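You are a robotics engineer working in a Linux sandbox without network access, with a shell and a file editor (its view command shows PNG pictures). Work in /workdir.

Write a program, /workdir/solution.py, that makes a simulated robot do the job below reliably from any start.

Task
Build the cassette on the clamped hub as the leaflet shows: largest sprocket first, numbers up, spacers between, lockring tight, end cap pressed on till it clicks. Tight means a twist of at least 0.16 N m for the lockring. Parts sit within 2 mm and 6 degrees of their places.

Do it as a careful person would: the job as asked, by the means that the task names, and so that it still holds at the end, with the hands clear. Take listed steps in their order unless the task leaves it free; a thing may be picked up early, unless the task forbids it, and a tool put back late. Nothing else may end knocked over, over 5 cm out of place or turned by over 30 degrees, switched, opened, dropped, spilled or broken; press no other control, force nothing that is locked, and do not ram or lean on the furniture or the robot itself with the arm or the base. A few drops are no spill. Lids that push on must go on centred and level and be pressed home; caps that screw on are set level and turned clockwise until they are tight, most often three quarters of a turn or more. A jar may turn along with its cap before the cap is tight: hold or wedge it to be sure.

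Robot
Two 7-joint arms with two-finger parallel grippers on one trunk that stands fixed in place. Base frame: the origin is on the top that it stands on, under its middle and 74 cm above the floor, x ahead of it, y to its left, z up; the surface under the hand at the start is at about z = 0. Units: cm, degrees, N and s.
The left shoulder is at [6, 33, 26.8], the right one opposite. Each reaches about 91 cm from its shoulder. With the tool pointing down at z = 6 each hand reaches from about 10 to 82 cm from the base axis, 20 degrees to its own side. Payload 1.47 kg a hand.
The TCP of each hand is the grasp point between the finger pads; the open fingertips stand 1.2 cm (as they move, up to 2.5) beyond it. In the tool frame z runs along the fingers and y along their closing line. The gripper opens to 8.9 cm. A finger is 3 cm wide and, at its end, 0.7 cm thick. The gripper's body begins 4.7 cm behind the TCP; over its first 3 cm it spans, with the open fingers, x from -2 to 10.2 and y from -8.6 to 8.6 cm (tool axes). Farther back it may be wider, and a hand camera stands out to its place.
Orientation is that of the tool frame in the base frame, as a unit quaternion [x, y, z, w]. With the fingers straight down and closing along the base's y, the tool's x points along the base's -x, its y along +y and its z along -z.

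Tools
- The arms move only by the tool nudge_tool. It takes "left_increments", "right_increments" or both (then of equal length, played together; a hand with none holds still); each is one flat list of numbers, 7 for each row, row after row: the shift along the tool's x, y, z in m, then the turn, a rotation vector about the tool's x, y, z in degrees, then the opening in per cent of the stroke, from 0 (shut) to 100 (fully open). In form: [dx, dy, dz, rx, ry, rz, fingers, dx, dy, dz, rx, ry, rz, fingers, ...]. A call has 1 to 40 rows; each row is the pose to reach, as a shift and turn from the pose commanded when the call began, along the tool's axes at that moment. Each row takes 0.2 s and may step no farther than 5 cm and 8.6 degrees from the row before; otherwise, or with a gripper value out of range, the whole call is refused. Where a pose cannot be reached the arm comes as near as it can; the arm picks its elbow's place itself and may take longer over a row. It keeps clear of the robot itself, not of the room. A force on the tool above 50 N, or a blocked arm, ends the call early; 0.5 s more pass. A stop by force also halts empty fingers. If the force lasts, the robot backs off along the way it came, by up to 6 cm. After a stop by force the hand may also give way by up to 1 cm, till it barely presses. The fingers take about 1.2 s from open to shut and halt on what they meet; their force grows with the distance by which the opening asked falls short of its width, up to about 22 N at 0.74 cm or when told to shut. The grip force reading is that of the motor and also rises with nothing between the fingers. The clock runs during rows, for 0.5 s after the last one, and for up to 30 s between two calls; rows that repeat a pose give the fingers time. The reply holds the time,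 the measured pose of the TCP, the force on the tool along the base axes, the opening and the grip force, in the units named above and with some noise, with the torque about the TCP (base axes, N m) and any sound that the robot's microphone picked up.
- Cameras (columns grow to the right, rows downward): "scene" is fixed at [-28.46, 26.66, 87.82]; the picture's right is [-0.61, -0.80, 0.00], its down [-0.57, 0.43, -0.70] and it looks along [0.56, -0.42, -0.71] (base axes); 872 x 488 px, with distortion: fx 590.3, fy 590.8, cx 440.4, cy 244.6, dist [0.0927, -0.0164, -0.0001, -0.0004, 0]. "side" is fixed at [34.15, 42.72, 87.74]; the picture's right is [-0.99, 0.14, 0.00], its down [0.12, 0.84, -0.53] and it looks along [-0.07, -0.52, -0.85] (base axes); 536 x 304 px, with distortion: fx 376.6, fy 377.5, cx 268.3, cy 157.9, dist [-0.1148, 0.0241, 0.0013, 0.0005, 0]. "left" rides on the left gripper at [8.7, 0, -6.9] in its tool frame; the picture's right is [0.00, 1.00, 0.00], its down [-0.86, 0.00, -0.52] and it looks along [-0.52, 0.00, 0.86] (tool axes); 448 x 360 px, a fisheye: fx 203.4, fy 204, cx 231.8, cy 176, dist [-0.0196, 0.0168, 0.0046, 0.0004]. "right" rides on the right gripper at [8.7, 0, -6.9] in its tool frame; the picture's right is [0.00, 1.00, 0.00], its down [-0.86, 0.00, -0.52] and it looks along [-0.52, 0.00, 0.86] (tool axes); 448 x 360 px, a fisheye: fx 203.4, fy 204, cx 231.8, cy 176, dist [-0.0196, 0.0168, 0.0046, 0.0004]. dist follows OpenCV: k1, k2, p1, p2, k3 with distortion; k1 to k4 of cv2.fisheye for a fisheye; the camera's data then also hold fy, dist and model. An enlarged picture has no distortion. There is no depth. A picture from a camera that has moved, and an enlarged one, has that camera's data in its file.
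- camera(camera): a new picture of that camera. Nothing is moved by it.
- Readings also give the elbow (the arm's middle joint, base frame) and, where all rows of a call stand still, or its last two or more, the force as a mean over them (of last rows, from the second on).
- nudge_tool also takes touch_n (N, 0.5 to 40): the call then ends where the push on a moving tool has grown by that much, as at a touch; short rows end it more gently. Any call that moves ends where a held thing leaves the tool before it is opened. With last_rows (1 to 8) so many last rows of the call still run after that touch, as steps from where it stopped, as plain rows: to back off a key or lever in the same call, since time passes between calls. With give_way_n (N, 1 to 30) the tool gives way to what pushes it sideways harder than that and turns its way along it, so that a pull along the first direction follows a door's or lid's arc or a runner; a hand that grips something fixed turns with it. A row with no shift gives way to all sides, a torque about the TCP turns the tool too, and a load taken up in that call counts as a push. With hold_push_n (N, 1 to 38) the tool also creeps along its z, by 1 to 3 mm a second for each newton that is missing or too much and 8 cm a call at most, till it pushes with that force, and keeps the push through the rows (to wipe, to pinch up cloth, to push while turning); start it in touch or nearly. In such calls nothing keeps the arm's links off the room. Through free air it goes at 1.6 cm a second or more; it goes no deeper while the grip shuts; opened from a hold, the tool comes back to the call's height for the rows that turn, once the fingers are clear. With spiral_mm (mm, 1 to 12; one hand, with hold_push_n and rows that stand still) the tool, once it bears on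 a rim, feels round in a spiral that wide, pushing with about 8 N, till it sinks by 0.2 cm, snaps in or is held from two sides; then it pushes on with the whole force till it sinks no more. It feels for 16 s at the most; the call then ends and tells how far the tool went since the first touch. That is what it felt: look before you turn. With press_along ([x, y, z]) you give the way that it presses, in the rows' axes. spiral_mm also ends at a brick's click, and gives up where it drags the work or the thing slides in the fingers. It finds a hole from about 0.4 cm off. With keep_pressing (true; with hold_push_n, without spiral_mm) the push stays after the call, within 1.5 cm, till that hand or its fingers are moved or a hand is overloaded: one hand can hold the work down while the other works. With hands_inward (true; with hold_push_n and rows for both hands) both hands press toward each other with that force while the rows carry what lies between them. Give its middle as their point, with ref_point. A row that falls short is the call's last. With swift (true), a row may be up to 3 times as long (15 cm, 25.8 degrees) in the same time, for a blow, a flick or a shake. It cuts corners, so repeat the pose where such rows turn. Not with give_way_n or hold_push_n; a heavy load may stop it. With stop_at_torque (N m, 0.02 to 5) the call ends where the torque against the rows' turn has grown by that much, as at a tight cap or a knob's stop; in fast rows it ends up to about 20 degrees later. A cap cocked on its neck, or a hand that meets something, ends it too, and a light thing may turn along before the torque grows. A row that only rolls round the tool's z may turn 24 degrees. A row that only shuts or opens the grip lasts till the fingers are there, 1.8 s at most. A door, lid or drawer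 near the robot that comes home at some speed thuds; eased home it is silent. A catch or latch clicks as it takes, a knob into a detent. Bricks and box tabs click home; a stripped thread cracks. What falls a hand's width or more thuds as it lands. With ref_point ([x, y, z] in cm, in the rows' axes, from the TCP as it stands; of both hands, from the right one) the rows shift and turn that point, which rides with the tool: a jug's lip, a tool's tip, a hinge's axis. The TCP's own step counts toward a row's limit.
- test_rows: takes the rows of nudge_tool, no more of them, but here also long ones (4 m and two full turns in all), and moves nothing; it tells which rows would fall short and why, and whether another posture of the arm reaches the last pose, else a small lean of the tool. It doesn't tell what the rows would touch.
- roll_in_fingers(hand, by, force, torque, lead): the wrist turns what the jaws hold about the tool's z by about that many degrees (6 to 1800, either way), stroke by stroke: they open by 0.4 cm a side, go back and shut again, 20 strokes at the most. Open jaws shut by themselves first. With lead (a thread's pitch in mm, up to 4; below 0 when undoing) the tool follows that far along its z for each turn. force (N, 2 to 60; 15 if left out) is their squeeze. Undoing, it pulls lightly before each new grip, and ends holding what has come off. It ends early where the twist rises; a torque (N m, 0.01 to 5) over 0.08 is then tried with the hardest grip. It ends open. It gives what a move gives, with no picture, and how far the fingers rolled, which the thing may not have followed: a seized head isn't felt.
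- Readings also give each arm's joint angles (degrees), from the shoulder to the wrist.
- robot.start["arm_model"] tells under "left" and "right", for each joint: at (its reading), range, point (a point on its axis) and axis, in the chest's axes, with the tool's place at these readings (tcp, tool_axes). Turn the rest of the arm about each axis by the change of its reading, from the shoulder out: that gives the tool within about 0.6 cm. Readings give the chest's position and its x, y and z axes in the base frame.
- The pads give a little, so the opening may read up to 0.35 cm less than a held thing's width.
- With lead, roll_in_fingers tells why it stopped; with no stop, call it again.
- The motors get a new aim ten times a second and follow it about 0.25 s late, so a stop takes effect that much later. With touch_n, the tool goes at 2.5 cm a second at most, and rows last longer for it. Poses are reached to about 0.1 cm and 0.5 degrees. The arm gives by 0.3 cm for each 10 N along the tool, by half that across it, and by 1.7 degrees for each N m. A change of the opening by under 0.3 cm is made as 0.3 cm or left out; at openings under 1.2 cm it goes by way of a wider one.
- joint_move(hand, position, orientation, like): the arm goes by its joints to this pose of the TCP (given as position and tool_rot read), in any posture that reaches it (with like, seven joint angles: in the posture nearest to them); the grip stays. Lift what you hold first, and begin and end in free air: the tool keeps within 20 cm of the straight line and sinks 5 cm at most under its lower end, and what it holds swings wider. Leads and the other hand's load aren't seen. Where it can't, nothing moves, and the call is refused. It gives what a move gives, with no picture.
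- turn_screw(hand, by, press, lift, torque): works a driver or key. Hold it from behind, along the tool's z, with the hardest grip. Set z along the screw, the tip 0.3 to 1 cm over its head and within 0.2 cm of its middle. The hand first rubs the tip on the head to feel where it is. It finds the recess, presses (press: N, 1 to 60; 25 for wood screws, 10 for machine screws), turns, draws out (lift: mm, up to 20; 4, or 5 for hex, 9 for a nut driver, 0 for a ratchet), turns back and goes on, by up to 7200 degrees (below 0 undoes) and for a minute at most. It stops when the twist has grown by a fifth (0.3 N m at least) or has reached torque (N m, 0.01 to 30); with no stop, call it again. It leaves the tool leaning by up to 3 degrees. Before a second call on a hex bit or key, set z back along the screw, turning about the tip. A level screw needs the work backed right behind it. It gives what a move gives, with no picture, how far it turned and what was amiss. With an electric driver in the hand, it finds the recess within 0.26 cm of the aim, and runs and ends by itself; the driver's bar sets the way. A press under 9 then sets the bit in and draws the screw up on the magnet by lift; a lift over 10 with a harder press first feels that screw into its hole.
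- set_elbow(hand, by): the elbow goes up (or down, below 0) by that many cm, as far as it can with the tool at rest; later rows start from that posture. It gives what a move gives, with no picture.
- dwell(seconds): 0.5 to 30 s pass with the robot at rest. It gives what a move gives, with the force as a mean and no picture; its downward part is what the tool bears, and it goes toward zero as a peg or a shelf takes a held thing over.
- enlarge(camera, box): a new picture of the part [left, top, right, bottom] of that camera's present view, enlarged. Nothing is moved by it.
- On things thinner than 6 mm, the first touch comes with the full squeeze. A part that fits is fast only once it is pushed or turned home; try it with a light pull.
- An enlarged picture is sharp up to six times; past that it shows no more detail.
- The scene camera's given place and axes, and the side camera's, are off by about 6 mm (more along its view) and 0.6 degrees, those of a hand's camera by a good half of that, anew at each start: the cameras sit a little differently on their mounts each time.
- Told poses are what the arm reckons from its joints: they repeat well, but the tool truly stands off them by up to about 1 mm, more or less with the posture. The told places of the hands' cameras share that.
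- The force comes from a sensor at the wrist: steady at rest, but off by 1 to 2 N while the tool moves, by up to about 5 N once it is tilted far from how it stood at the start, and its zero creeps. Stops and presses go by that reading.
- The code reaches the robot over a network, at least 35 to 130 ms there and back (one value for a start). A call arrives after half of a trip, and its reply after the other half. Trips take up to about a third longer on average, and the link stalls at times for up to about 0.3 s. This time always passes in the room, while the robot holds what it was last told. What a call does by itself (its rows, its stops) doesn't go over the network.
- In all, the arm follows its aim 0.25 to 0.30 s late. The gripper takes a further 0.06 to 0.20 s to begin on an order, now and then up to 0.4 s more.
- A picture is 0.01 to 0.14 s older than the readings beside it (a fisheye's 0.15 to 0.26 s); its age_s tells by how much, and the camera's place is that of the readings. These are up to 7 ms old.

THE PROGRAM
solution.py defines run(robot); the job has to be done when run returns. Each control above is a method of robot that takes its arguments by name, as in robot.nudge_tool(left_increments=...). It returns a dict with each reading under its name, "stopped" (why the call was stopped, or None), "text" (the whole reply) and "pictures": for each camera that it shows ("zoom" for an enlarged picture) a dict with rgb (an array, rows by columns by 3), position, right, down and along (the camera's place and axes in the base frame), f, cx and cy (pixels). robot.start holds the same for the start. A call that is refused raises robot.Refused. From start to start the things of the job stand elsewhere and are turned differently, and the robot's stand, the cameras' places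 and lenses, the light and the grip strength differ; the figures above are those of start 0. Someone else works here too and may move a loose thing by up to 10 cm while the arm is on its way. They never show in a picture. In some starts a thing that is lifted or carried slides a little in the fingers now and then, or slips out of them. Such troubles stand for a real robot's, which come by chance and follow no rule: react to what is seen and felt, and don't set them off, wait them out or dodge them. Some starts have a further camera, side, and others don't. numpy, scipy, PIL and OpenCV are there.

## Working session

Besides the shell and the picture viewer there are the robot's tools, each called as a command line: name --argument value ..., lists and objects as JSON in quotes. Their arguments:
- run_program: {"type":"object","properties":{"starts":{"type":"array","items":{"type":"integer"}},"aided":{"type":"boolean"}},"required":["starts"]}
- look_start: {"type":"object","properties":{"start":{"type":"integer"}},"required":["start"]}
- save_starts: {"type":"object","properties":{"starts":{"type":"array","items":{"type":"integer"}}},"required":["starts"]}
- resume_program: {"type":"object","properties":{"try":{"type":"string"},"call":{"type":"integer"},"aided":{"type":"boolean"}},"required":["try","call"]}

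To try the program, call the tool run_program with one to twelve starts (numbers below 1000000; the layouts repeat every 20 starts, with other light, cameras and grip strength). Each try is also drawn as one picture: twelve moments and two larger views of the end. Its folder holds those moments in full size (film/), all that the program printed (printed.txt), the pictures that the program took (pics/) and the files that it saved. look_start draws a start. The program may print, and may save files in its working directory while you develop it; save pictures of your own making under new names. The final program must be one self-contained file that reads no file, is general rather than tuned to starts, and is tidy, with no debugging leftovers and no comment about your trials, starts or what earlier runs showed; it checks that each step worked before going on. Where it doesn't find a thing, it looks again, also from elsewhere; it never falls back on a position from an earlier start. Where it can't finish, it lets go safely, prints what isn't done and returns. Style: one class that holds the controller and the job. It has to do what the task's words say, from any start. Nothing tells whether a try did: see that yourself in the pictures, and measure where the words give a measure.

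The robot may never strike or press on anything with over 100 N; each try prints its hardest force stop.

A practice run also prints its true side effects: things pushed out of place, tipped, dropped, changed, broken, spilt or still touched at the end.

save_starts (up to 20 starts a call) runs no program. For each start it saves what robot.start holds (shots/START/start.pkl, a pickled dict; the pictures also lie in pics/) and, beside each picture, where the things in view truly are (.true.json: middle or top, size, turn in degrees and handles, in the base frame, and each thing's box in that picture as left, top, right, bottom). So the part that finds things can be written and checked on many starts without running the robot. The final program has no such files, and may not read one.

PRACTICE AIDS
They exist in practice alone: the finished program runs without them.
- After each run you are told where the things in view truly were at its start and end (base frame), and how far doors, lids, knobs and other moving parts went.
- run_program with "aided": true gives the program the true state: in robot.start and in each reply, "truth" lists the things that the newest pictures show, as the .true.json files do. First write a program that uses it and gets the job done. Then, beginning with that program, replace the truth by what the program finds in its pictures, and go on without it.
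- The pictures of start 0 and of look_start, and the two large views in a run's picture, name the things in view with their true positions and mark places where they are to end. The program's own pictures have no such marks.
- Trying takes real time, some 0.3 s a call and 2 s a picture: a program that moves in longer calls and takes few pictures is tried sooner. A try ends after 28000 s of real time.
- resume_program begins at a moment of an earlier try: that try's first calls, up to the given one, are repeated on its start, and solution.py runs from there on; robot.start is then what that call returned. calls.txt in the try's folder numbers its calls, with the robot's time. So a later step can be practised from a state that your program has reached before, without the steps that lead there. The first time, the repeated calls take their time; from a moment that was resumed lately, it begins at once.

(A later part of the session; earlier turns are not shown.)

```bash
cd /workdir; ls; wc -l src/*.py; cat mk.sh; cat src/p0_head.py src/p0b_parts.py src/p1_util.py src/p1b_shapes.py src/p2_init.py
```

```text
__pycache__
dev
emb.sh
last.sh
lg.sh
mk.sh
mont.py
pics
runs
shots
solution.py
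src
src_036
src_old1
start0
tools_dump.py
v
   45 src/p0_head.py
   21 src/p0b_parts.py
   66 src/p1_util.py
   79 src/p1b_shapes.py
   45 src/p2_init.py
  151 src/p3_arm.py
  177 src/p4_move.py
   74 src/p5_pic.py
   87 src/p6_fit.py
  142 src/p7_find.py
   97 src/p8_survey.py
  261 src/p9_plate.py
  156 src/pa_ring.py
   60 src/pb_job.py
 1461 total
#!/bin/bash
cd /workdir; cat src/p*.py > dev/sol.py; cat dev/sol.py "$@" > solution.py; python3 -m py_compile solution.py
"""Builds a nine-speed cassette on a clamped hub.

Sprockets are pinched by their faces and fed onto the splines from the side while the other hand's camera watches
from above. Spacers, lockring and end cap are taken by their rims and lined up with the carrying hand's own camera.
Lengths are in cm and angles in degrees; a pose is a pair (position, rotation matrix) in the base frame.
"""
from contextlib import suppress
from functools import partial
from itertools import islice

import cv2
import numpy as np
from scipy.optimize import least_squares, linear_sum_assignment
from scipy.spatial.transform import Rotation

HANDS = ("left", "right")
OTHER = {"left": "right", "right": "left"}
UP, LEVEL, ORIGIN = np.array([0.0, 0.0, 1.0]), np.eye(3), np.zeros(3)
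STROKE, NO_LOAD = 8.9, np.zeros((0, 4))

# The right arm with all joints at zero, from the foot of its column; the left arm is its mirror image.
FOOT = np.array([6.0, -33.0, 0.0])
JOINT_POINTS = [(0, 0, 26.8), (0, 0, 26.8), (0, 0, 56.1), (5.25, 0, 56.1), (-2.5, 0, 90.35), (-2.5, 0, 90.35),
                (-10.1, 0, 100.05)]
JOINT_AXES = [(0, 0, 1), (0, 1, 0)] * 3 + [(0, 0, 1)]
JOINT_RANGE = np.array([(-175, 175), (-116, 118), (-175, 175), (-3, 181), (-175, 175), (-95, 178), (-175, 175)], float)
ZERO_TCP = (-10.1, 0, 115.03)
ZERO_TOOL = np.diag([-1.0, -1.0, 1.0])
REST = np.array([-35, -40, 0, 115, 0, 105, 0], float)
CAMERA_PLACE = np.array([8.7, 0.0, -6.9])
CAMERA_AXES = np.array([[0, 1, 0], [-0.8555, 0, -0.5178], [-0.5178, 0, 0.8555]]).T

# Balls that wrap the robot: (link, x, y, z, radius) for an arm, (x, y, z, radius) for a gripper and the mast.
ARM_BALLS = np.array([
    (1, 0, 0, 21, 5.3), (1, 0, -1, 27, 5.8),
    (2, 0, 8.5, 26.8, 5.6), (2, 0, 9, 33, 5.2), (2, 0, 6, 39.5, 5.2), (2, 0, 0.5, 42.5, 5.2), (3, 0, 0, 49, 4.9),
    (3, 5.25, 0.5, 56.1, 5.2), (4, 5.25, -8, 56.1, 5), (4, 1, -8.5, 61.5, 4.8), (4, -2.5, -6, 67, 4.8),
    (4, -2.5, -0.5, 69, 4.8), (5, -2.5, 0, 75, 4.4), (5, -2.5, -2, 81, 4.4), (5, -2.5, -7, 84.5, 4.2),
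    (5, -2.5, -7, 90.35, 4.4), (6, -2.5, 0.5, 90.35, 4.5), (6, -10.1, 0, 89, 4.5), (6, -10.1, 0, 95, 4.3)])
GRIPPER_BALLS = np.array([(0, 0, -15.5, 4.3), (0, 0, -11.5, 4.4), (0, 2.2, -7.6, 3.3), (0, -2.2, -7.6, 3.3),
                          (9.1, 0, -8.2, 2.1), (5.5, 0, -10.5, 1.2), (-4.2, 0, -10, 2.7)])
COLUMNS = [(np.array([6.0, y, 8.5]), UP, 6.4, 8.5) for y in (33, -33)]
MAST_BALLS = np.array([(0, 0, 2, 4.8), (3.5, 0, 8.5, 3.2), (-1, 0, 8.5, 3.4), (-8, 0, 8.5, 3.4), (-18, 0, 74, 5),
                       (-19, 0, 82, 7), (-15, 0, 90, 9)] + [(1.24 - 0.26 * z, 0, z, 2.8) for z in range(13, 70, 4)])

# The plates in their order: teeth (0 for the spoke guard) and outer radius.
PLATES = [(0, 7.1)] + [(n, 0.635 / np.sin(np.pi / n) + 0.22) for n in (32, 28, 25, 22, 20, 18, 16, 14, 12)]
PLATE_THICK, SPLINE_PITCH, FIRST_SMALL = 0.18, 40, 6
FEED_BEARINGS, FEED_DEPTH, TWISTS = range(50, 101, 10), 13.8, (0, 0, 1.5, -1.5, 3, -3)
RACK_HALF, RACK_TOP, SLOT_FLOOR, SLOT_PITCH = (11.55, 5.65), 2.0, 0.6, 4.83
SPACER_RADIUS, SPACER_BORE, SPACER_THICK, PEG_RADIUS, PEG_TOP = 2.1, 1.8, 0.255, 1.72, 2.85
FLANGE_RADIUS, FLANGE_TOP, SHOULDER_TOP, BODY_TOP, AXLE_TOP = 3.1, 10.3, 10.8, 14.6, 16.2

# Mixes of the logarithms of red, green and blue.
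GREY = np.array([1, 1, 1], np.float32) / 3
BLUE = np.array([-1, 0, 1], np.float32)
RED = np.array([1, -0.5, -0.5], np.float32)
EITHER = np.array([GREY, BLUE])

# The round parts: outer radius, radius of the hole that shows, height of the wall that shows, the mix of colours in
# which they look dark, the height of their top where they are kept, and how far under it the fingertips go.
ROUND = {"spacer": (SPACER_RADIUS, SPACER_BORE, 0.2, GREY, PEG_TOP, 1.1),
         "lockring": (1.87, 1.17, 0.9, -RED, 1.4, 1.0),
         "end cap": (0.95, 0, 2.0, GREY, 2.0, 1.35)}
LOCKRING_SET, LOCKRING_TIGHT, CAP_HOME = 15.9, 15.3, 16.7


def unit(v):
    return np.asarray(v, float) / np.linalg.norm(v, axis=-1, keepdims=True)


def heading(angle):
    """Level unit vectors at these angles from the base's x axis."""
    a = np.radians(angle)
    return np.stack([np.cos(a), np.sin(a), 0 * a], -1)


def turn(axis, angle):
    return Rotation.from_rotvec(np.asarray(axis, float) * angle, degrees=True).as_matrix()


def tool_frame(along, closing):
    """The tool's axes for fingers that point this way and close along that line."""
    return np.column_stack([np.cross(closing, along), closing, along])


def upright(bearing):
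    """The tool's axes with the fingers straight down and the camera toward this bearing."""
    return tool_frame(-UP, np.cross(heading(bearing), UP))


def bearing_of(v):
    return np.degrees(np.arctan2(v[1], v[0]))


def wrap(angle, period):
    return (angle + period / 2) % period - period / 2


def finger_reach(width):
    """How far the fingertips stand beyond the TCP at this opening."""
    return np.sqrt(30.25 - (width / 2 - 0.89) ** 2) - 2.99


def share_of(found):
    return found[-1]


def level(xy, z):
    return np.array([xy[0], xy[1], z], float)


def drum_gap(centres, radii, drums):
    """The least gap between each set of balls and cylinders given as (middle, axis, radius, half height)."""
    gap = np.full(len(centres), np.inf)
    for middle, axis, radius, half in drums:
        along = (centres - middle) @ axis
        across = np.sqrt(np.maximum(((centres - middle) ** 2).sum(2) - along ** 2, 0))
        away = np.hypot(np.maximum(np.abs(along) - half, 0), np.maximum(across - radius, 0))
        gap = np.minimum(gap, (away - radii).min(1))
    return gap


def seat(k):
    """The height of a plate's middle on the hub."""
    return SHOULDER_TOP + (k - 1) * (PLATE_THICK + SPACER_THICK) + PLATE_THICK / 2 if k else FLANGE_TOP + 0.125



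def rim_width(k):
    """A sprocket's width between two flat fingers that each bear on two teeth."""
    return 2 * PLATES[k][1] * np.cos(np.pi / PLATES[k][0])
def outline(points):
    """A closed line as short strokes. Each stroke has the darker side on its left, seen from above."""
    return np.stack([points, np.roll(points, -1, 0)], 1)


def circle(middle, radius, count=48):
    return outline(middle + radius * heading(np.arange(count) * 360 / count))


def sample(image, pixels):
    flat = np.asarray(pixels, np.float32).reshape(-1, 2)
    rows = -(-len(flat) // 4096)
    grid = np.resize(flat, (rows, 4096, 2)) if rows > 1 else flat[None]
    values = cv2.remap(image, grid, None, cv2.INTER_LINEAR, borderValue=(np.nan,) * 4)
    return values.reshape(-1, *image.shape[2:])[:len(flat)].reshape(pixels.shape[:-1] + image.shape[2:])


def bore_shape():
    """A sprocket's splined bore, with a notch along x."""
    corners = [(-20, 1.623), (-9.7, 1.648), (-9.4, 1.774), (-3, 1.752), (3, 1.752), (9.4, 1.774), (9.7, 1.648)]
    angles, radii = np.transpose([(a + k, r) for k in range(0, 360, SPLINE_PITCH) for a, r in corners])
    return outline(heading(angles) * radii[:, None])


def rim_shape(k):
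    """The outer edge of a plate, with a gap between two teeth along y."""
    teeth, radius = PLATES[k]
    if not teeth:
        return circle(np.zeros(3), radius, 120)
    steps, drops = (0, 0.2, 0.3, 0.41, 0.59, 0.7, 0.8), (0.58, 0.48, 0.3, 0.03, 0.03, 0.3, 0.48)
    angles = 90 + 360 * (np.arange(teeth)[:, None] + steps).ravel() / teeth
    return outline(heading(angles) * (radius - np.tile(drops, teeth))[:, None])


def polygon(corners, pieces):
    return outline(np.vstack([np.linspace(a, b, pieces, endpoint=False) for a, b in outline(np.asarray(corners))]))


def plate_shape(k):
    """All edges of a plate, each with the metal on its left."""
    teeth, radius = PLATES[k]
    if teeth:
        radii = np.array([2.31, radius - 1.2, radius - 1.17, radius - 1.2, 2.31])[:, None]
        holes = [bore_shape()] + [polygon(radii * heading(a + np.array([-9.6, -9.6, 0, 9.6, 9.6])), 3)
                                  for a in range(0, 360, SPLINE_PITCH) if teeth >= 20]
    else:
        holes = [circle(np.zeros(3), 2.04)] + [circle(4.7 * heading(a), 0.45, 12) for a in range(0, 360, 30)]
    return np.vstack([rim_shape(k)] + [hole[:, ::-1] for hole in holes])


def flanks(shape, eye):
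    """Which strokes of a level shape top a wall that faces the eye."""
    return (np.cross(shape[:, 1] - shape[:, 0], UP) * (eye - shape.mean(1))).sum(1) > 0


def silhouette(shape, height, eye):
    """The outline of a body whose upper face is this shape."""
    return shape - flanks(shape, eye)[:, None, None] * UP * height


def plate_edges(k, eye):
    """The edges of a plate's near face, and those of its far face that show."""
    shape, toward = plate_shape(k), UP * np.sign(eye[2]) * PLATE_THICK / 2
    return np.vstack([shape + toward, shape[flanks(shape, eye)] - toward])


def round_edges(name, eye, hole=True):
    """The outline of a round part about the middle of its top."""
    radius, bore, wall = ROUND[name][:3]
    rings = [circle(ORIGIN, radius)] + [circle(ORIGIN, bore)[:, ::-1]] * (hole and name == "spacer")
    return silhouette(np.vstack(rings), wall, eye)



def grid(half, step):
    ticks = np.arange(-half, half + step / 2, step)
    return np.stack([*np.meshgrid(ticks, ticks, indexing="ij"), np.zeros((len(ticks),) * 2)], -1)


class CassetteBuilder:
    def __init__(self, robot):
        self.robot = robot
        self.reading = robot.start
        self.rng = np.random.default_rng(1)
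        self.aim = {hand: self.pose(hand) for hand in HANDS}
        self.opening = {hand: STROKE for hand in HANDS}
        self.load = {hand: NO_LOAD for hand in HANDS}
        self.source = {}
        self.heard = ""
        self.mount = {hand: np.zeros(6) for hand in HANDS}
        self.wide = []
        self.searches = 0
        self.hub = None
        self.axis = {}
        self.phase = 0.0
        self.racked = {}
        self.spacers = []
        self.carried = None
        self.stacked = {}
        self.placed = set()
        self.boxes = self.room(np.array([26.0, 0, 0]), clutter=17)

    def log(self, *items):  #DBG
        print(f"[{self.reading['t']:.0f}]", *[np.round(i, 2).tolist() if isinstance(i, (np.ndarray, float, np.floating)) else i for i in items], file=open("log.txt", "a"))  #DBG

    @staticmethod
    def room(hub, clutter=3.0):
        """Boxes round the bench top, the leaflets that lean behind the hub, the wall and the kits to both sides."""
        lean, square = turn([0, 1, 0], 33), np.eye(3)
        return [(hub + [0, 0, -40], square, np.array([150, 150, 40])),
                (hub + [10, 0, 0], square, np.array([26, 150, clutter])),
                (hub + [14, 0, 0] + lean @ [10, 0, 15], lean, np.array([10, 150, 15])),
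                (hub + [41, 0, 50], square, np.array([8, 150, 60])),
                (hub + [3, -49, 0], square, np.array([10, 14, 11])),
                (hub + [3, 50, 0], square, np.array([10, 14, 8]))]

    def drums(self):
        """Cylinders round the hub, its stack and the racked plates: (middle, axis, radius, half height)."""
        drums = [(p, axes[:, 2], PLATES[k][1], 0.1) for k, (p, axes) in self.racked.items() if k != self.carried]
        if self.hub is not None:
            drums += [(level(self.hub, 8.0), UP, 1.8, 8.0), (level(self.hub, 5.5), UP, 7.1 if self.stacked else 3.3, 5.5)]
            drums += [(level(self.hub, 12.0), UP, 4.5, 0.8)] * (len(self.stacked) > 6)
        return drums
```

```bash
cd /workdir; cat src/p3_arm.py src/p4_move.py src/p5_pic.py
```

```text
    # ------------------------------------------------------------------ arm model and planning

    @staticmethod
    def mirrored(hand, points):
        return (np.asarray(points, float) + FOOT) * [1, -1 if hand == "left" else 1, 1]

    def chain(self, hand, q):
        """Rotation and shift of every link, and the joints' axes at zero, for a batch of postures."""
        points = self.mirrored(hand, JOINT_POINTS)
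        axes = np.array(JOINT_AXES, float) * [1, 1, -1 if hand == "left" else 1]
        cross = np.cross(np.eye(3), axes[:, None])
        a = np.radians(np.atleast_2d(q))[..., None, None]
        own = np.eye(3) + np.sin(a) * cross + (1 - np.cos(a)) * (cross @ cross)
        own_shift = points[..., None] - own @ points[..., None]
        rot, shift = np.tile(np.eye(3), (len(a), 8, 1, 1)), np.zeros((len(a), 8, 3))
        for j in range(7):
            shift[:, j + 1] = shift[:, j] + (rot[:, j] @ own_shift[:, j])[..., 0]
            rot[:, j + 1] = rot[:, j] @ own[:, j]
        return rot, shift, points, axes

    def forward(self, hand, q):
        rot, shift, _, _ = self.chain(hand, q)
        return rot[:, 7] @ self.mirrored(hand, ZERO_TCP) + shift[:, 7], rot[:, 7] @ ZERO_TOOL

    def inverse(self, hand, p, axes, q, steps):
        """Damped least squares from a batch of postures; gives the postures and which of them reach their pose."""
        for _ in range(steps):
            rot, shift, points, hinges = self.chain(hand, q)
            tcp = rot[:, 7] @ self.mirrored(hand, ZERO_TCP) + shift[:, 7]
            twist = Rotation.from_matrix(axes @ ZERO_TOOL @ rot[:, 7].transpose(0, 2, 1)).as_rotvec()
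            error = np.hstack([(p - tcp) / 30, twist])
            if np.abs(error).max() < 1e-5:
                break
            hinge = (rot[:, :7] @ hinges[..., None])[..., 0]
            lever = tcp[:, None] - (rot[:, :7] @ points[..., None])[..., 0] - shift[:, :7]
            jac = np.concatenate([np.cross(hinge, lever) / 30, hinge], 2)
            dq = np.degrees(jac @ np.linalg.solve(jac.transpose(0, 2, 1) @ jac + 1e-3 * np.eye(6), error[..., None]))
            q = q + dq[..., 0] / np.maximum(1, np.abs(dq).max(1) / 30)
            q = np.clip(q, JOINT_RANGE[:, 0] + 4, JOINT_RANGE[:, 1] - 4)
        return q, np.abs(error).max(1) < 1e-3

    def balls(self, hand, q, width=None):
        """Centres, radii and links of the balls round an arm; link 8 stands for the fingers and their load."""
        width = self.opening[hand] if width is None else width
        half, tip = width / 2, finger_reach(width)
        knuckles = [(0, s * (3.9 + 0.72 * half), -4.3 - 0.5 * half, 1.5) for s in (1, -1)]
        fingers = [(0, s * (half + y), tip - z, 1.55) for s in (1, -1) for y, z in ((1, 4.3), (0.4, 1.4))]
        tool = np.vstack([GRIPPER_BALLS, knuckles, fingers, self.load[hand]])
        link = np.r_[ARM_BALLS[:, 0], [7] * (len(GRIPPER_BALLS) + 2), [8] * (4 + len(self.load[hand]))].astype(int)
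        centres = np.vstack([self.mirrored(hand, ARM_BALLS[:, 1:4]),
                             self.mirrored(hand, ZERO_TCP) + tool[:, :3] @ ZERO_TOOL])
        rot, shift, _, _ = self.chain(hand, q)
        moved = (rot[:, np.minimum(link, 7)] @ centres[..., None])[..., 0] + shift[:, np.minimum(link, 7)]
        return moved, np.r_[ARM_BALLS[:, 4], tool[:, 3]], link

    def clearance(self, hand, q, width=None, at_work=False, other=None):
        """The least gap round the arm in each posture. At work, the fingers may come close to the parts."""
        centres, radii, link = self.balls(hand, q, width)
        theirs, their_radii, _ = self.balls(OTHER[hand], self.joints(OTHER[hand]) if other is None else other)
        fixed = np.vstack([MAST_BALLS, np.c_[theirs[0], their_radii]])
        c, r = centres[:, link >= 2], radii[link >= 2]
        apart = (c ** 2).sum(2)[..., None] + (fixed[:, :3] ** 2).sum(1) - 2 * c @ fixed[:, :3].T
        gap = (np.sqrt(np.maximum(apart, 0)) - r[:, None] - fixed[:, 3]).min((1, 2))
        i, j = np.nonzero(np.minimum(link, 7) - link[:, None] >= 3)
        gap = np.minimum(gap, (np.linalg.norm(centres[:, i] - centres[:, j], axis=2) - radii[i] - radii[j]).min(1) - 1)
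        gap = np.minimum(gap, centres[:, link >= 7, 0].min(1) + 15)
        gap = np.minimum(gap, drum_gap(centres[:, link >= 3], radii[link >= 3], COLUMNS))
        if at_work:
            c, r = c[:, link[link >= 2] < 8], r[link[link >= 2] < 8]
        for middle, axes, half in self.boxes:
            out = np.abs((c - middle) @ axes) - half
            away = np.linalg.norm(np.maximum(out, 0), axis=2) + np.minimum(out.max(2), 0)
            gap = np.minimum(gap, (away - r).min(1))
        return np.minimum(gap, drum_gap(c, r, self.drums()))

    def stations(self, hand, tracks, seeds, width=None, other=None):
        """Postures from which the tool can follow the poses of a track: track, posture and cost of each."""
        index = np.repeat(np.arange(len(tracks)), seeds)
        q = self.rng.uniform([-120, -70, -120, 40, -170, 0, -170], [120, 90, 120, 170, 170, 150, 170], (len(index), 7))
        q[::seeds] = self.joints(hand)
        first, cost = q, np.zeros((len(index), 3))
        for k in range(len(tracks[0])):
            p, axes = (np.array([track[k][n] for track in tracks])[index] for n in (0, 1))
            new, fine = self.inverse(hand, p, axes, q, 10 if k else 40)
            first = first if k else new
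            swing = np.abs(new - q).max(1) * (k > 0)
            fine &= swing < 50
            index, first, q, cost, swing = index[fine], first[fine], new[fine], cost[fine], swing[fine]
            if not len(q):
                break
            gap = self.clearance(hand, q, width, k > 0, other)
            room = np.minimum(q - JOINT_RANGE[:, 0], JOINT_RANGE[:, 1] - q).min(1)
            cost = np.maximum(cost, np.c_[60 * (3 - gap), 10 * (20 - room), 5 * (swing - 20)])
            index, first, q, cost = (a[(gap > 0.3) & (room > (6 if k else 13))] for a in (index, first, q, cost))
            if not len(q):
                break
        return index, first, cost.sum(1)

    @staticmethod
    def between(q0, q1, step=3):
        return q0 + np.linspace(0, 1, int(np.abs(q1 - q0).max() / step) + 2)[:, None] * (q1 - q0)

    def route(self, hand, start, goal, margin, detour):
        """Postures that lead from start to goal on straight joint paths, found by growing two random trees."""
        need = np.minimum(margin, self.clearance(hand, [start, goal]) - 0.2)

        def free(a, b):
            for step in (12, 3):
                q = self.between(a, b, step)
                near = [n + np.abs(q - end).max(1) / 15 for n, end in zip(need, (start, goal))]
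                if (self.clearance(hand, q) < np.minimum(margin, np.minimum(*near))).any():
                    return False
            return True

        def samples(count, spread):
            q = start + self.rng.uniform(0, 1, (count, 1)) * (goal - start) + self.rng.normal(0, 1, (count, 7)) * spread
            return np.clip(q, JOINT_RANGE[:, 0] + 18, JOINT_RANGE[:, 1] - 18)

        if not detour and free(start, goal):
            return [goal]
        vias = samples(400, self.rng.uniform(6, 40, (400, 1)))
        vias = vias[self.clearance(hand, vias) > margin]
        for via in vias[np.argsort(np.linalg.norm(vias - start, axis=1) + np.linalg.norm(vias - goal, axis=1))[:100]]:
            if free(start, via) and free(via, goal):
                return [via, goal]
        trees = [[[start]], [[goal]]]
        for n in range(1200):
            aim = samples(1, 25 + n / 20)[0]
            mine = min(trees[n % 2], key=lambda branch: np.linalg.norm(branch[-1] - aim))
            tip = mine[-1] + (aim - mine[-1]) * min(1, self.rng.uniform(8, 35) / np.abs(aim - mine[-1]).max())
            if not free(mine[-1], tip):
                continue
            trees[n % 2].append(mine + [tip])
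            theirs = min(trees[1 - n % 2], key=lambda branch: np.linalg.norm(branch[-1] - tip))
            if free(tip, theirs[-1]):
                path = (mine + [tip] + theirs[::-1])[::-1 if n % 2 else 1]
                short, i = [], 0
                while i < len(path) - 1:
                    i = next(j for j in range(len(path) - 1, i, -1) if j == i + 1 or free(path[i], path[j]))
                    short.append(path[i])
                return short
        return None

    def hops(self, hand, q0, q1):
        """Splits a straight joint path into pieces that joint_move follows as they are."""
        p = self.forward(hand, self.between(q0, q1))[0]
        straight = np.linspace(p[0], p[-1], len(p))
        if p[:, 2].min() > min(p[0, 2], p[-1, 2]) - 3.5 and np.linalg.norm(p - straight, axis=1).max() < 16:
            return [q1]
        return self.hops(hand, q0, (q0 + q1) / 2) + self.hops(hand, (q0 + q1) / 2, q1)

    # ------------------------------------------------------------------ motion

    def joints(self, hand):
        return np.array(self.reading[hand + "_joint angles"], float)

    def pose(self, hand):
        return (np.array(self.reading[hand + "_position"], float),
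                Rotation.from_quat(self.reading[hand + "_tool_rot"]).as_matrix())

    def width(self, hand):
        return self.reading[hand + "_gripper_width"]

    def take_in(self, hand, reply, goal=None):
        """Keeps the readings of a move, checks that a held part is still there and tells whether the goal was met."""
        self.reading = reply
        self.heard += "".join(line for line in reply["text"].splitlines() if line.startswith("heard"))
        arrived = goal is not None and not reply["stopped"] and "out of reach" not in reply["text"]
        self.aim[hand] = goal if arrived else self.pose(hand)
        if not self.opening[hand] and (self.width(hand) < 0.04 or "left the tool" in (reply["stopped"] or "")):
            self.opening[hand], self.load[hand] = 1.6, NO_LOAD
            self.log('LOST', hand, self.pose(hand)[0], self.width(hand), reply['stopped'], self.heard[-30:])  #DBG
            raise RuntimeError(f"the {hand} hand has lost its part")
        return arrived

    def hop(self, hand, q):
        """One straight move of the joints, made only if its way is free; tells whether the arm got to that posture."""
        gaps = self.clearance(hand, self.between(self.joints(hand), q))
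        if gaps.min() < min(0.2, gaps[0] - 0.3):
            self.log('hop not free', gaps.min())  #DBG
            return False
        p, axes = (a[0] for a in self.forward(hand, q))
        try:
            reply = self.robot.joint_move(hand=hand, position=p.tolist(), like=q.tolist(),
                                          orientation=Rotation.from_matrix(axes).as_quat().tolist())
        except self.robot.Refused as e:
            self.log('REFUSED', hand, q, str(e)[:200])  #DBG
            return False
        self.log('jm', hand, p, q, 'dq', np.abs(np.array(reply[hand + '_joint angles']) - q).max(), reply['stopped'])  #DBG
        if not self.take_in(hand, reply, (p, axes)):
            raise RuntimeError(f"the {hand} arm met something on its way")
        planned, real = self.balls(hand, [q, self.joints(hand)])[0]
        return np.linalg.norm(planned - real, axis=1).max() < 4

    def travel(self, hand, goal):
        """Takes the arm to a posture through free air; tells whether it got there."""
        for margin, detour in ((3.5, False), (2.5, False), (3.0, True), (2.0, True), (1.5, True)):
            way = [self.joints(hand)] + (self.route(hand, self.joints(hand), goal, margin, detour) or [])
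            if len(way) > 1 and all(self.hop(hand, q) for a, b in zip(way, way[1:]) for q in self.hops(hand, a, b)):
                return True
        return False

    def go(self, hand, tracks, extra=0.0):
        """Takes the arm to the start of the track that suits it best, and tells which track that is."""
        for seeds, bound in ((20, 250), (3000 // len(tracks), np.inf)):
            index, first, cost = self.stations(hand, tracks, min(seeds, 300))
            cost = np.where(cost < bound, cost + np.broadcast_to(extra, len(tracks))[index], np.inf)
            cost += 0.5 * np.linalg.norm(first - self.joints(hand), axis=1)
            for _ in range(5):
                if not np.isfinite(cost).any():
                    break
                best = np.argmin(cost)
                track = tracks[index[best]]
                if self.travel(hand, first[best]) and self.can_follow(hand, track):
                    self.glide(hand, track[:1], rest=0)
                    return index[best]
                self.log('station fails', hand, first[best], cost[best])  #DBG
                cost[np.abs(first - first[best]).max(1) < 25] = np.inf
        raise RuntimeError(f"the {hand} arm cannot get to its work")

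    def costs(self, hand, tracks, width, seeds=12):
        """How awkward each track is for an arm while the other one is parked."""
        costs = np.full(len(tracks), np.inf)
        index, _, cost = self.stations(hand, tracks, seeds, width, REST)
        np.minimum.at(costs, index, cost)
        return costs

    def send(self, tracks, opening, extra=0.0):
        """Sends the better placed hand to one of the tracks; gives both. Extra costs may differ by hand."""
        extra = extra if isinstance(extra, dict) else dict.fromkeys(HANDS, extra)
        for seeds in (12, 60):
            costs = {hand: (self.costs(hand, tracks, opening, seeds) + extra[hand]).min() for hand in HANDS}
            if min(costs.values()) < 300:
                break
        self.log('send', {h: round(min(v, 9999)) for h, v in costs.items()})  #DBG
        for hand in sorted(HANDS, key=costs.get):
            self.park(OTHER[hand])
            self.grip(hand, opening)
            with suppress(RuntimeError):
                return hand, self.go(hand, tracks, extra[hand])
        raise RuntimeError("neither arm can get to its work")

    def park(self, hand):
        goal = np.r_[REST[:6], np.clip(self.joints(hand)[6], -120, 120)]
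        if np.abs(self.joints(hand) - goal)[:6].max() > 8 and not self.travel(hand, goal):
            raise RuntimeError(f"the {hand} arm finds no free way back")

    def rows(self, hand, poses):
        p0, axes0 = self.aim[hand]
        rows = [np.r_[(p - p0) @ axes0 / 100, Rotation.from_matrix(axes0.T @ axes).as_rotvec(degrees=True),
                      np.clip(100 * self.opening[hand] / STROKE, 0, 100)] for p, axes in poses]
        return {hand + "_increments": np.ravel(rows).tolist()}

    def can_follow(self, hand, poses):
        return len(poses) < 2 or "short" not in self.robot.test_rows(**self.rows(hand, poses))["text"]

    def glide(self, hand, poses, opening=None, step=3.5, spin=7.0, rest=1, **options):
        """Moves the tool straight through these poses; tells whether it got to the last one."""
        if opening is not None:
            self.opening[hand] = opening
        way = [self.aim[hand]]
        for p, axes in poses:
            last_p, last_axes = way[-1]
            twist = Rotation.from_matrix(axes @ last_axes.T).as_rotvec(degrees=True)
            count = int(max(1, np.ceil(np.linalg.norm(p - last_p) / step), np.ceil(np.linalg.norm(twist) / spin)))
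            way += [(last_p + (p - last_p) * t, turn(twist, t) @ last_axes) for t in np.arange(1, count + 1) / count]
        way = way[1:] + way[-1:] * rest
        for n in range(0, len(way), 40):
            reply = self.robot.nudge_tool(**self.rows(hand, way[n:n + 40]), **options)
            self.log('glide', hand, way[-1][0], 'err', np.array(reply[hand + '_position']) - way[-1][0], 'w', reply[hand + '_gripper_width'], 'F', reply[hand + '_ft_force'], (reply['stopped'] or '')[:70], [l for l in reply['text'].split('\n') if 'reach' in l or 'heard' in l])  #DBG
            if not self.take_in(hand, reply, None if "hold_push_n" in options else way[n:n + 40][-1]):
                return False
        return True

    def shift(self, hand, by, **options):
        p, axes = self.aim[hand]
        return self.glide(hand, [(p + by, axes)], **options)

    def grip(self, hand, opening):
        self.shift(hand, np.zeros(3), opening=opening, rest=0)


    def let_go(self, hand, opening):
        self.grip(hand, opening)
        self.load[hand] = NO_LOAD
        self.source.pop(hand, None)

    def pick(self, hand, track, least, most):
        """Follows a track (view, approach, grasp, lift, away) and takes a part whose width lies between two limits."""
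        opening = self.opening[hand]
        self.glide(hand, track[1:2], rest=0)
        self.glide(hand, track[2:3], touch_n=5)
        if np.linalg.norm(self.pose(hand)[0] - track[2][0]) > 0.3:
            raise RuntimeError("the fingers met something on their way to the part")
        self.grip(hand, 0)
        if not least < self.width(hand) < most:
            self.grip(hand, opening)
            raise RuntimeError("the fingers closed on something else")
        self.source[hand] = track, opening
        self.glide(hand, track[3:], step=1.5)

    def thread(self, hand, offset, place, axes, limit, force=6):
        """Lowers a point of a held part toward a place; where the part lands on a rim, feels round for the way in.

        Tells whether the point got below the height limit.
        """
        def is_on():
            p, tool = self.pose(hand)
            self.log('thread', (p + tool @ offset) - place, limit - place[2])  #DBG
            return (p + tool @ offset)[2] < limit

        self.glide(hand, [(place - axes @ offset, axes)], step=0.2, touch_n=force)
        if not is_on():
            self.glide(hand, [self.aim[hand]], rest=2, hold_push_n=force, spiral_mm=3, press_along=(-axes[2]).tolist())
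        return is_on()

    def put_back(self, hand):
        """Sets a held part down where it was taken from."""
        track, opening = self.source[hand]
        self.go(hand, [track[:1:-1]])
        self.glide(hand, track[3:1:-1], step=0.6, touch_n=5)
        self.let_go(hand, opening)
        self.glide(hand, track[1:2])

    def back_off(self, hand):
        """Draws a hand back along its fingers if it is near to anything."""
        if self.clearance(hand, self.joints(hand))[0] < 2:
            self.shift(hand, -6 * self.aim[hand][1][:, 2], step=1.5)
    # ------------------------------------------------------------------ pictures

    @staticmethod
    def camera_pose(eye, target, bearing):
        """The tool pose that puts a hand's camera at eye, aimed at target, with the fingers toward this bearing."""
        along = unit(target - eye)
        right = unit(np.cross(heading(bearing), along))
        axes = np.column_stack([right, np.cross(along, right), along]) @ CAMERA_AXES.T
        return eye - axes @ CAMERA_PLACE, axes

    def look(self, hand, eye, target, bearings=range(0, 360, 20)):
        """Brings a hand's camera to eye, aimed at target; gives the bearing that it took."""
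        bearings = list(bearings)
        return bearings[self.go(hand, [[self.camera_pose(eye, target, b)] for b in bearings])]

    def snap(self, hand, target, radius):
        """An enlarged picture of everything within this radius of the target."""
        lens = self.robot.start["pictures"][hand]
        p, axes = self.pose(hand)
        local = ((target - p) @ axes - CAMERA_PLACE) @ CAMERA_AXES
        off_axis = np.arctan2(np.hypot(*local[:2]), local[2])
        half = np.clip(lens["f"] * np.arctan(radius / np.linalg.norm(local)), 37, 150)
        middle = [lens["cx"], lens["cy"]] + lens["f"] * off_axis * unit(local[:2] + 1e-9)
        middle = np.clip(middle, half, np.array(lens["rgb"].shape[1::-1]) - half - 1)
        box = [int(v) for v in np.r_[middle - half, middle + half]]
        return self.develop(hand, self.robot.enlarge(camera=hand, box=box)["pictures"]["zoom"])

    def wide_snap(self, hand, target, radius):
        """A picture for searching, with the hand's own fingers and body blanked out."""
        picture = self.snap(hand, target, radius)
        p, axes = self.pose(hand)
        half, tip = self.width(hand) / 2, finger_reach(self.width(hand))
        side = [(half - 0.2, tip + 0.2), (half + 1.1, tip + 0.2), (half - 0.2, tip - 5), (half + 3.5, tip - 6.5)]
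        fingers = [[(x, s * y, z) for x in (-1.7, 1.7) for y, z in side] for s in (1, -1)]
        body = [(x, y, z) for x, z in ((2.8, -4.7), (-2, -4.7), (4.5, -8)) for y in (-12, 12)]
        for corners in fingers + [body]:
            pixels = self.project(picture, p + np.array(corners) @ axes.T).astype(np.int32)
            cv2.fillConvexPoly(picture["tone"], cv2.convexHull(pixels), (np.nan,) * 3)
        return picture

    def overview(self, eye, target, radius):
        """A picture for searching, taken by whichever hand gets to eye more easily."""
        hand, _ = self.send([[self.camera_pose(eye, target, b)] for b in range(0, 360, 20)], STROKE)
        return self.wide_snap(hand, target, radius)

    @staticmethod
    def develop(hand, shot):
        rgb = cv2.GaussianBlur(np.asarray(shot["rgb"], np.float32), (0, 0), 0.7)
        axes = Rotation.from_matrix(np.column_stack([shot["right"], shot["down"], shot["along"]])).as_matrix()
        return {"hand": hand, "tone": np.log(rgb + 10), "place": np.array(shot["position"], float), "axes": axes,
                "f": shot["f"], "centre": np.array([shot["cx"], shot["cy"]], float)}

    def coarsened(self, picture, middle, grain):
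        """The picture with pixels that are at least grain cm wide at this place."""
        scale = min(1, np.linalg.norm(self.eye(picture, middle)) / picture["f"] / grain)
        tone = cv2.resize(picture["tone"], None, fx=scale, fy=scale, interpolation=cv2.INTER_AREA)
        return {**picture, "tone": tone, "f": picture["f"] * scale, "centre": (picture["centre"] + 0.5) * scale - 0.5}

    def camera(self, picture, mount=None):
        """The place and axes of a picture's camera, with the error of its mount taken out."""
        mount = self.mount[picture["hand"]] if mount is None else mount
        return picture["place"] + picture["axes"] @ mount[:3], picture["axes"] @ turn(mount[3:], 1)

    def project(self, picture, points, mount=None):
        place, axes = self.camera(picture, mount)
        local = (points - place) @ axes
        return local[..., :2] / np.maximum(local[..., 2:], 0.1) * picture["f"] + picture["centre"]

    def on_level(self, picture, pixel, z):
        """Where the sight line through a pixel meets the level z."""
        place, axes = self.camera(picture)
        ray = axes @ np.r_[(pixel - picture["centre"]) / picture["f"], 1]
        return place + ray * (z - place[2]) / ray[2]
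```

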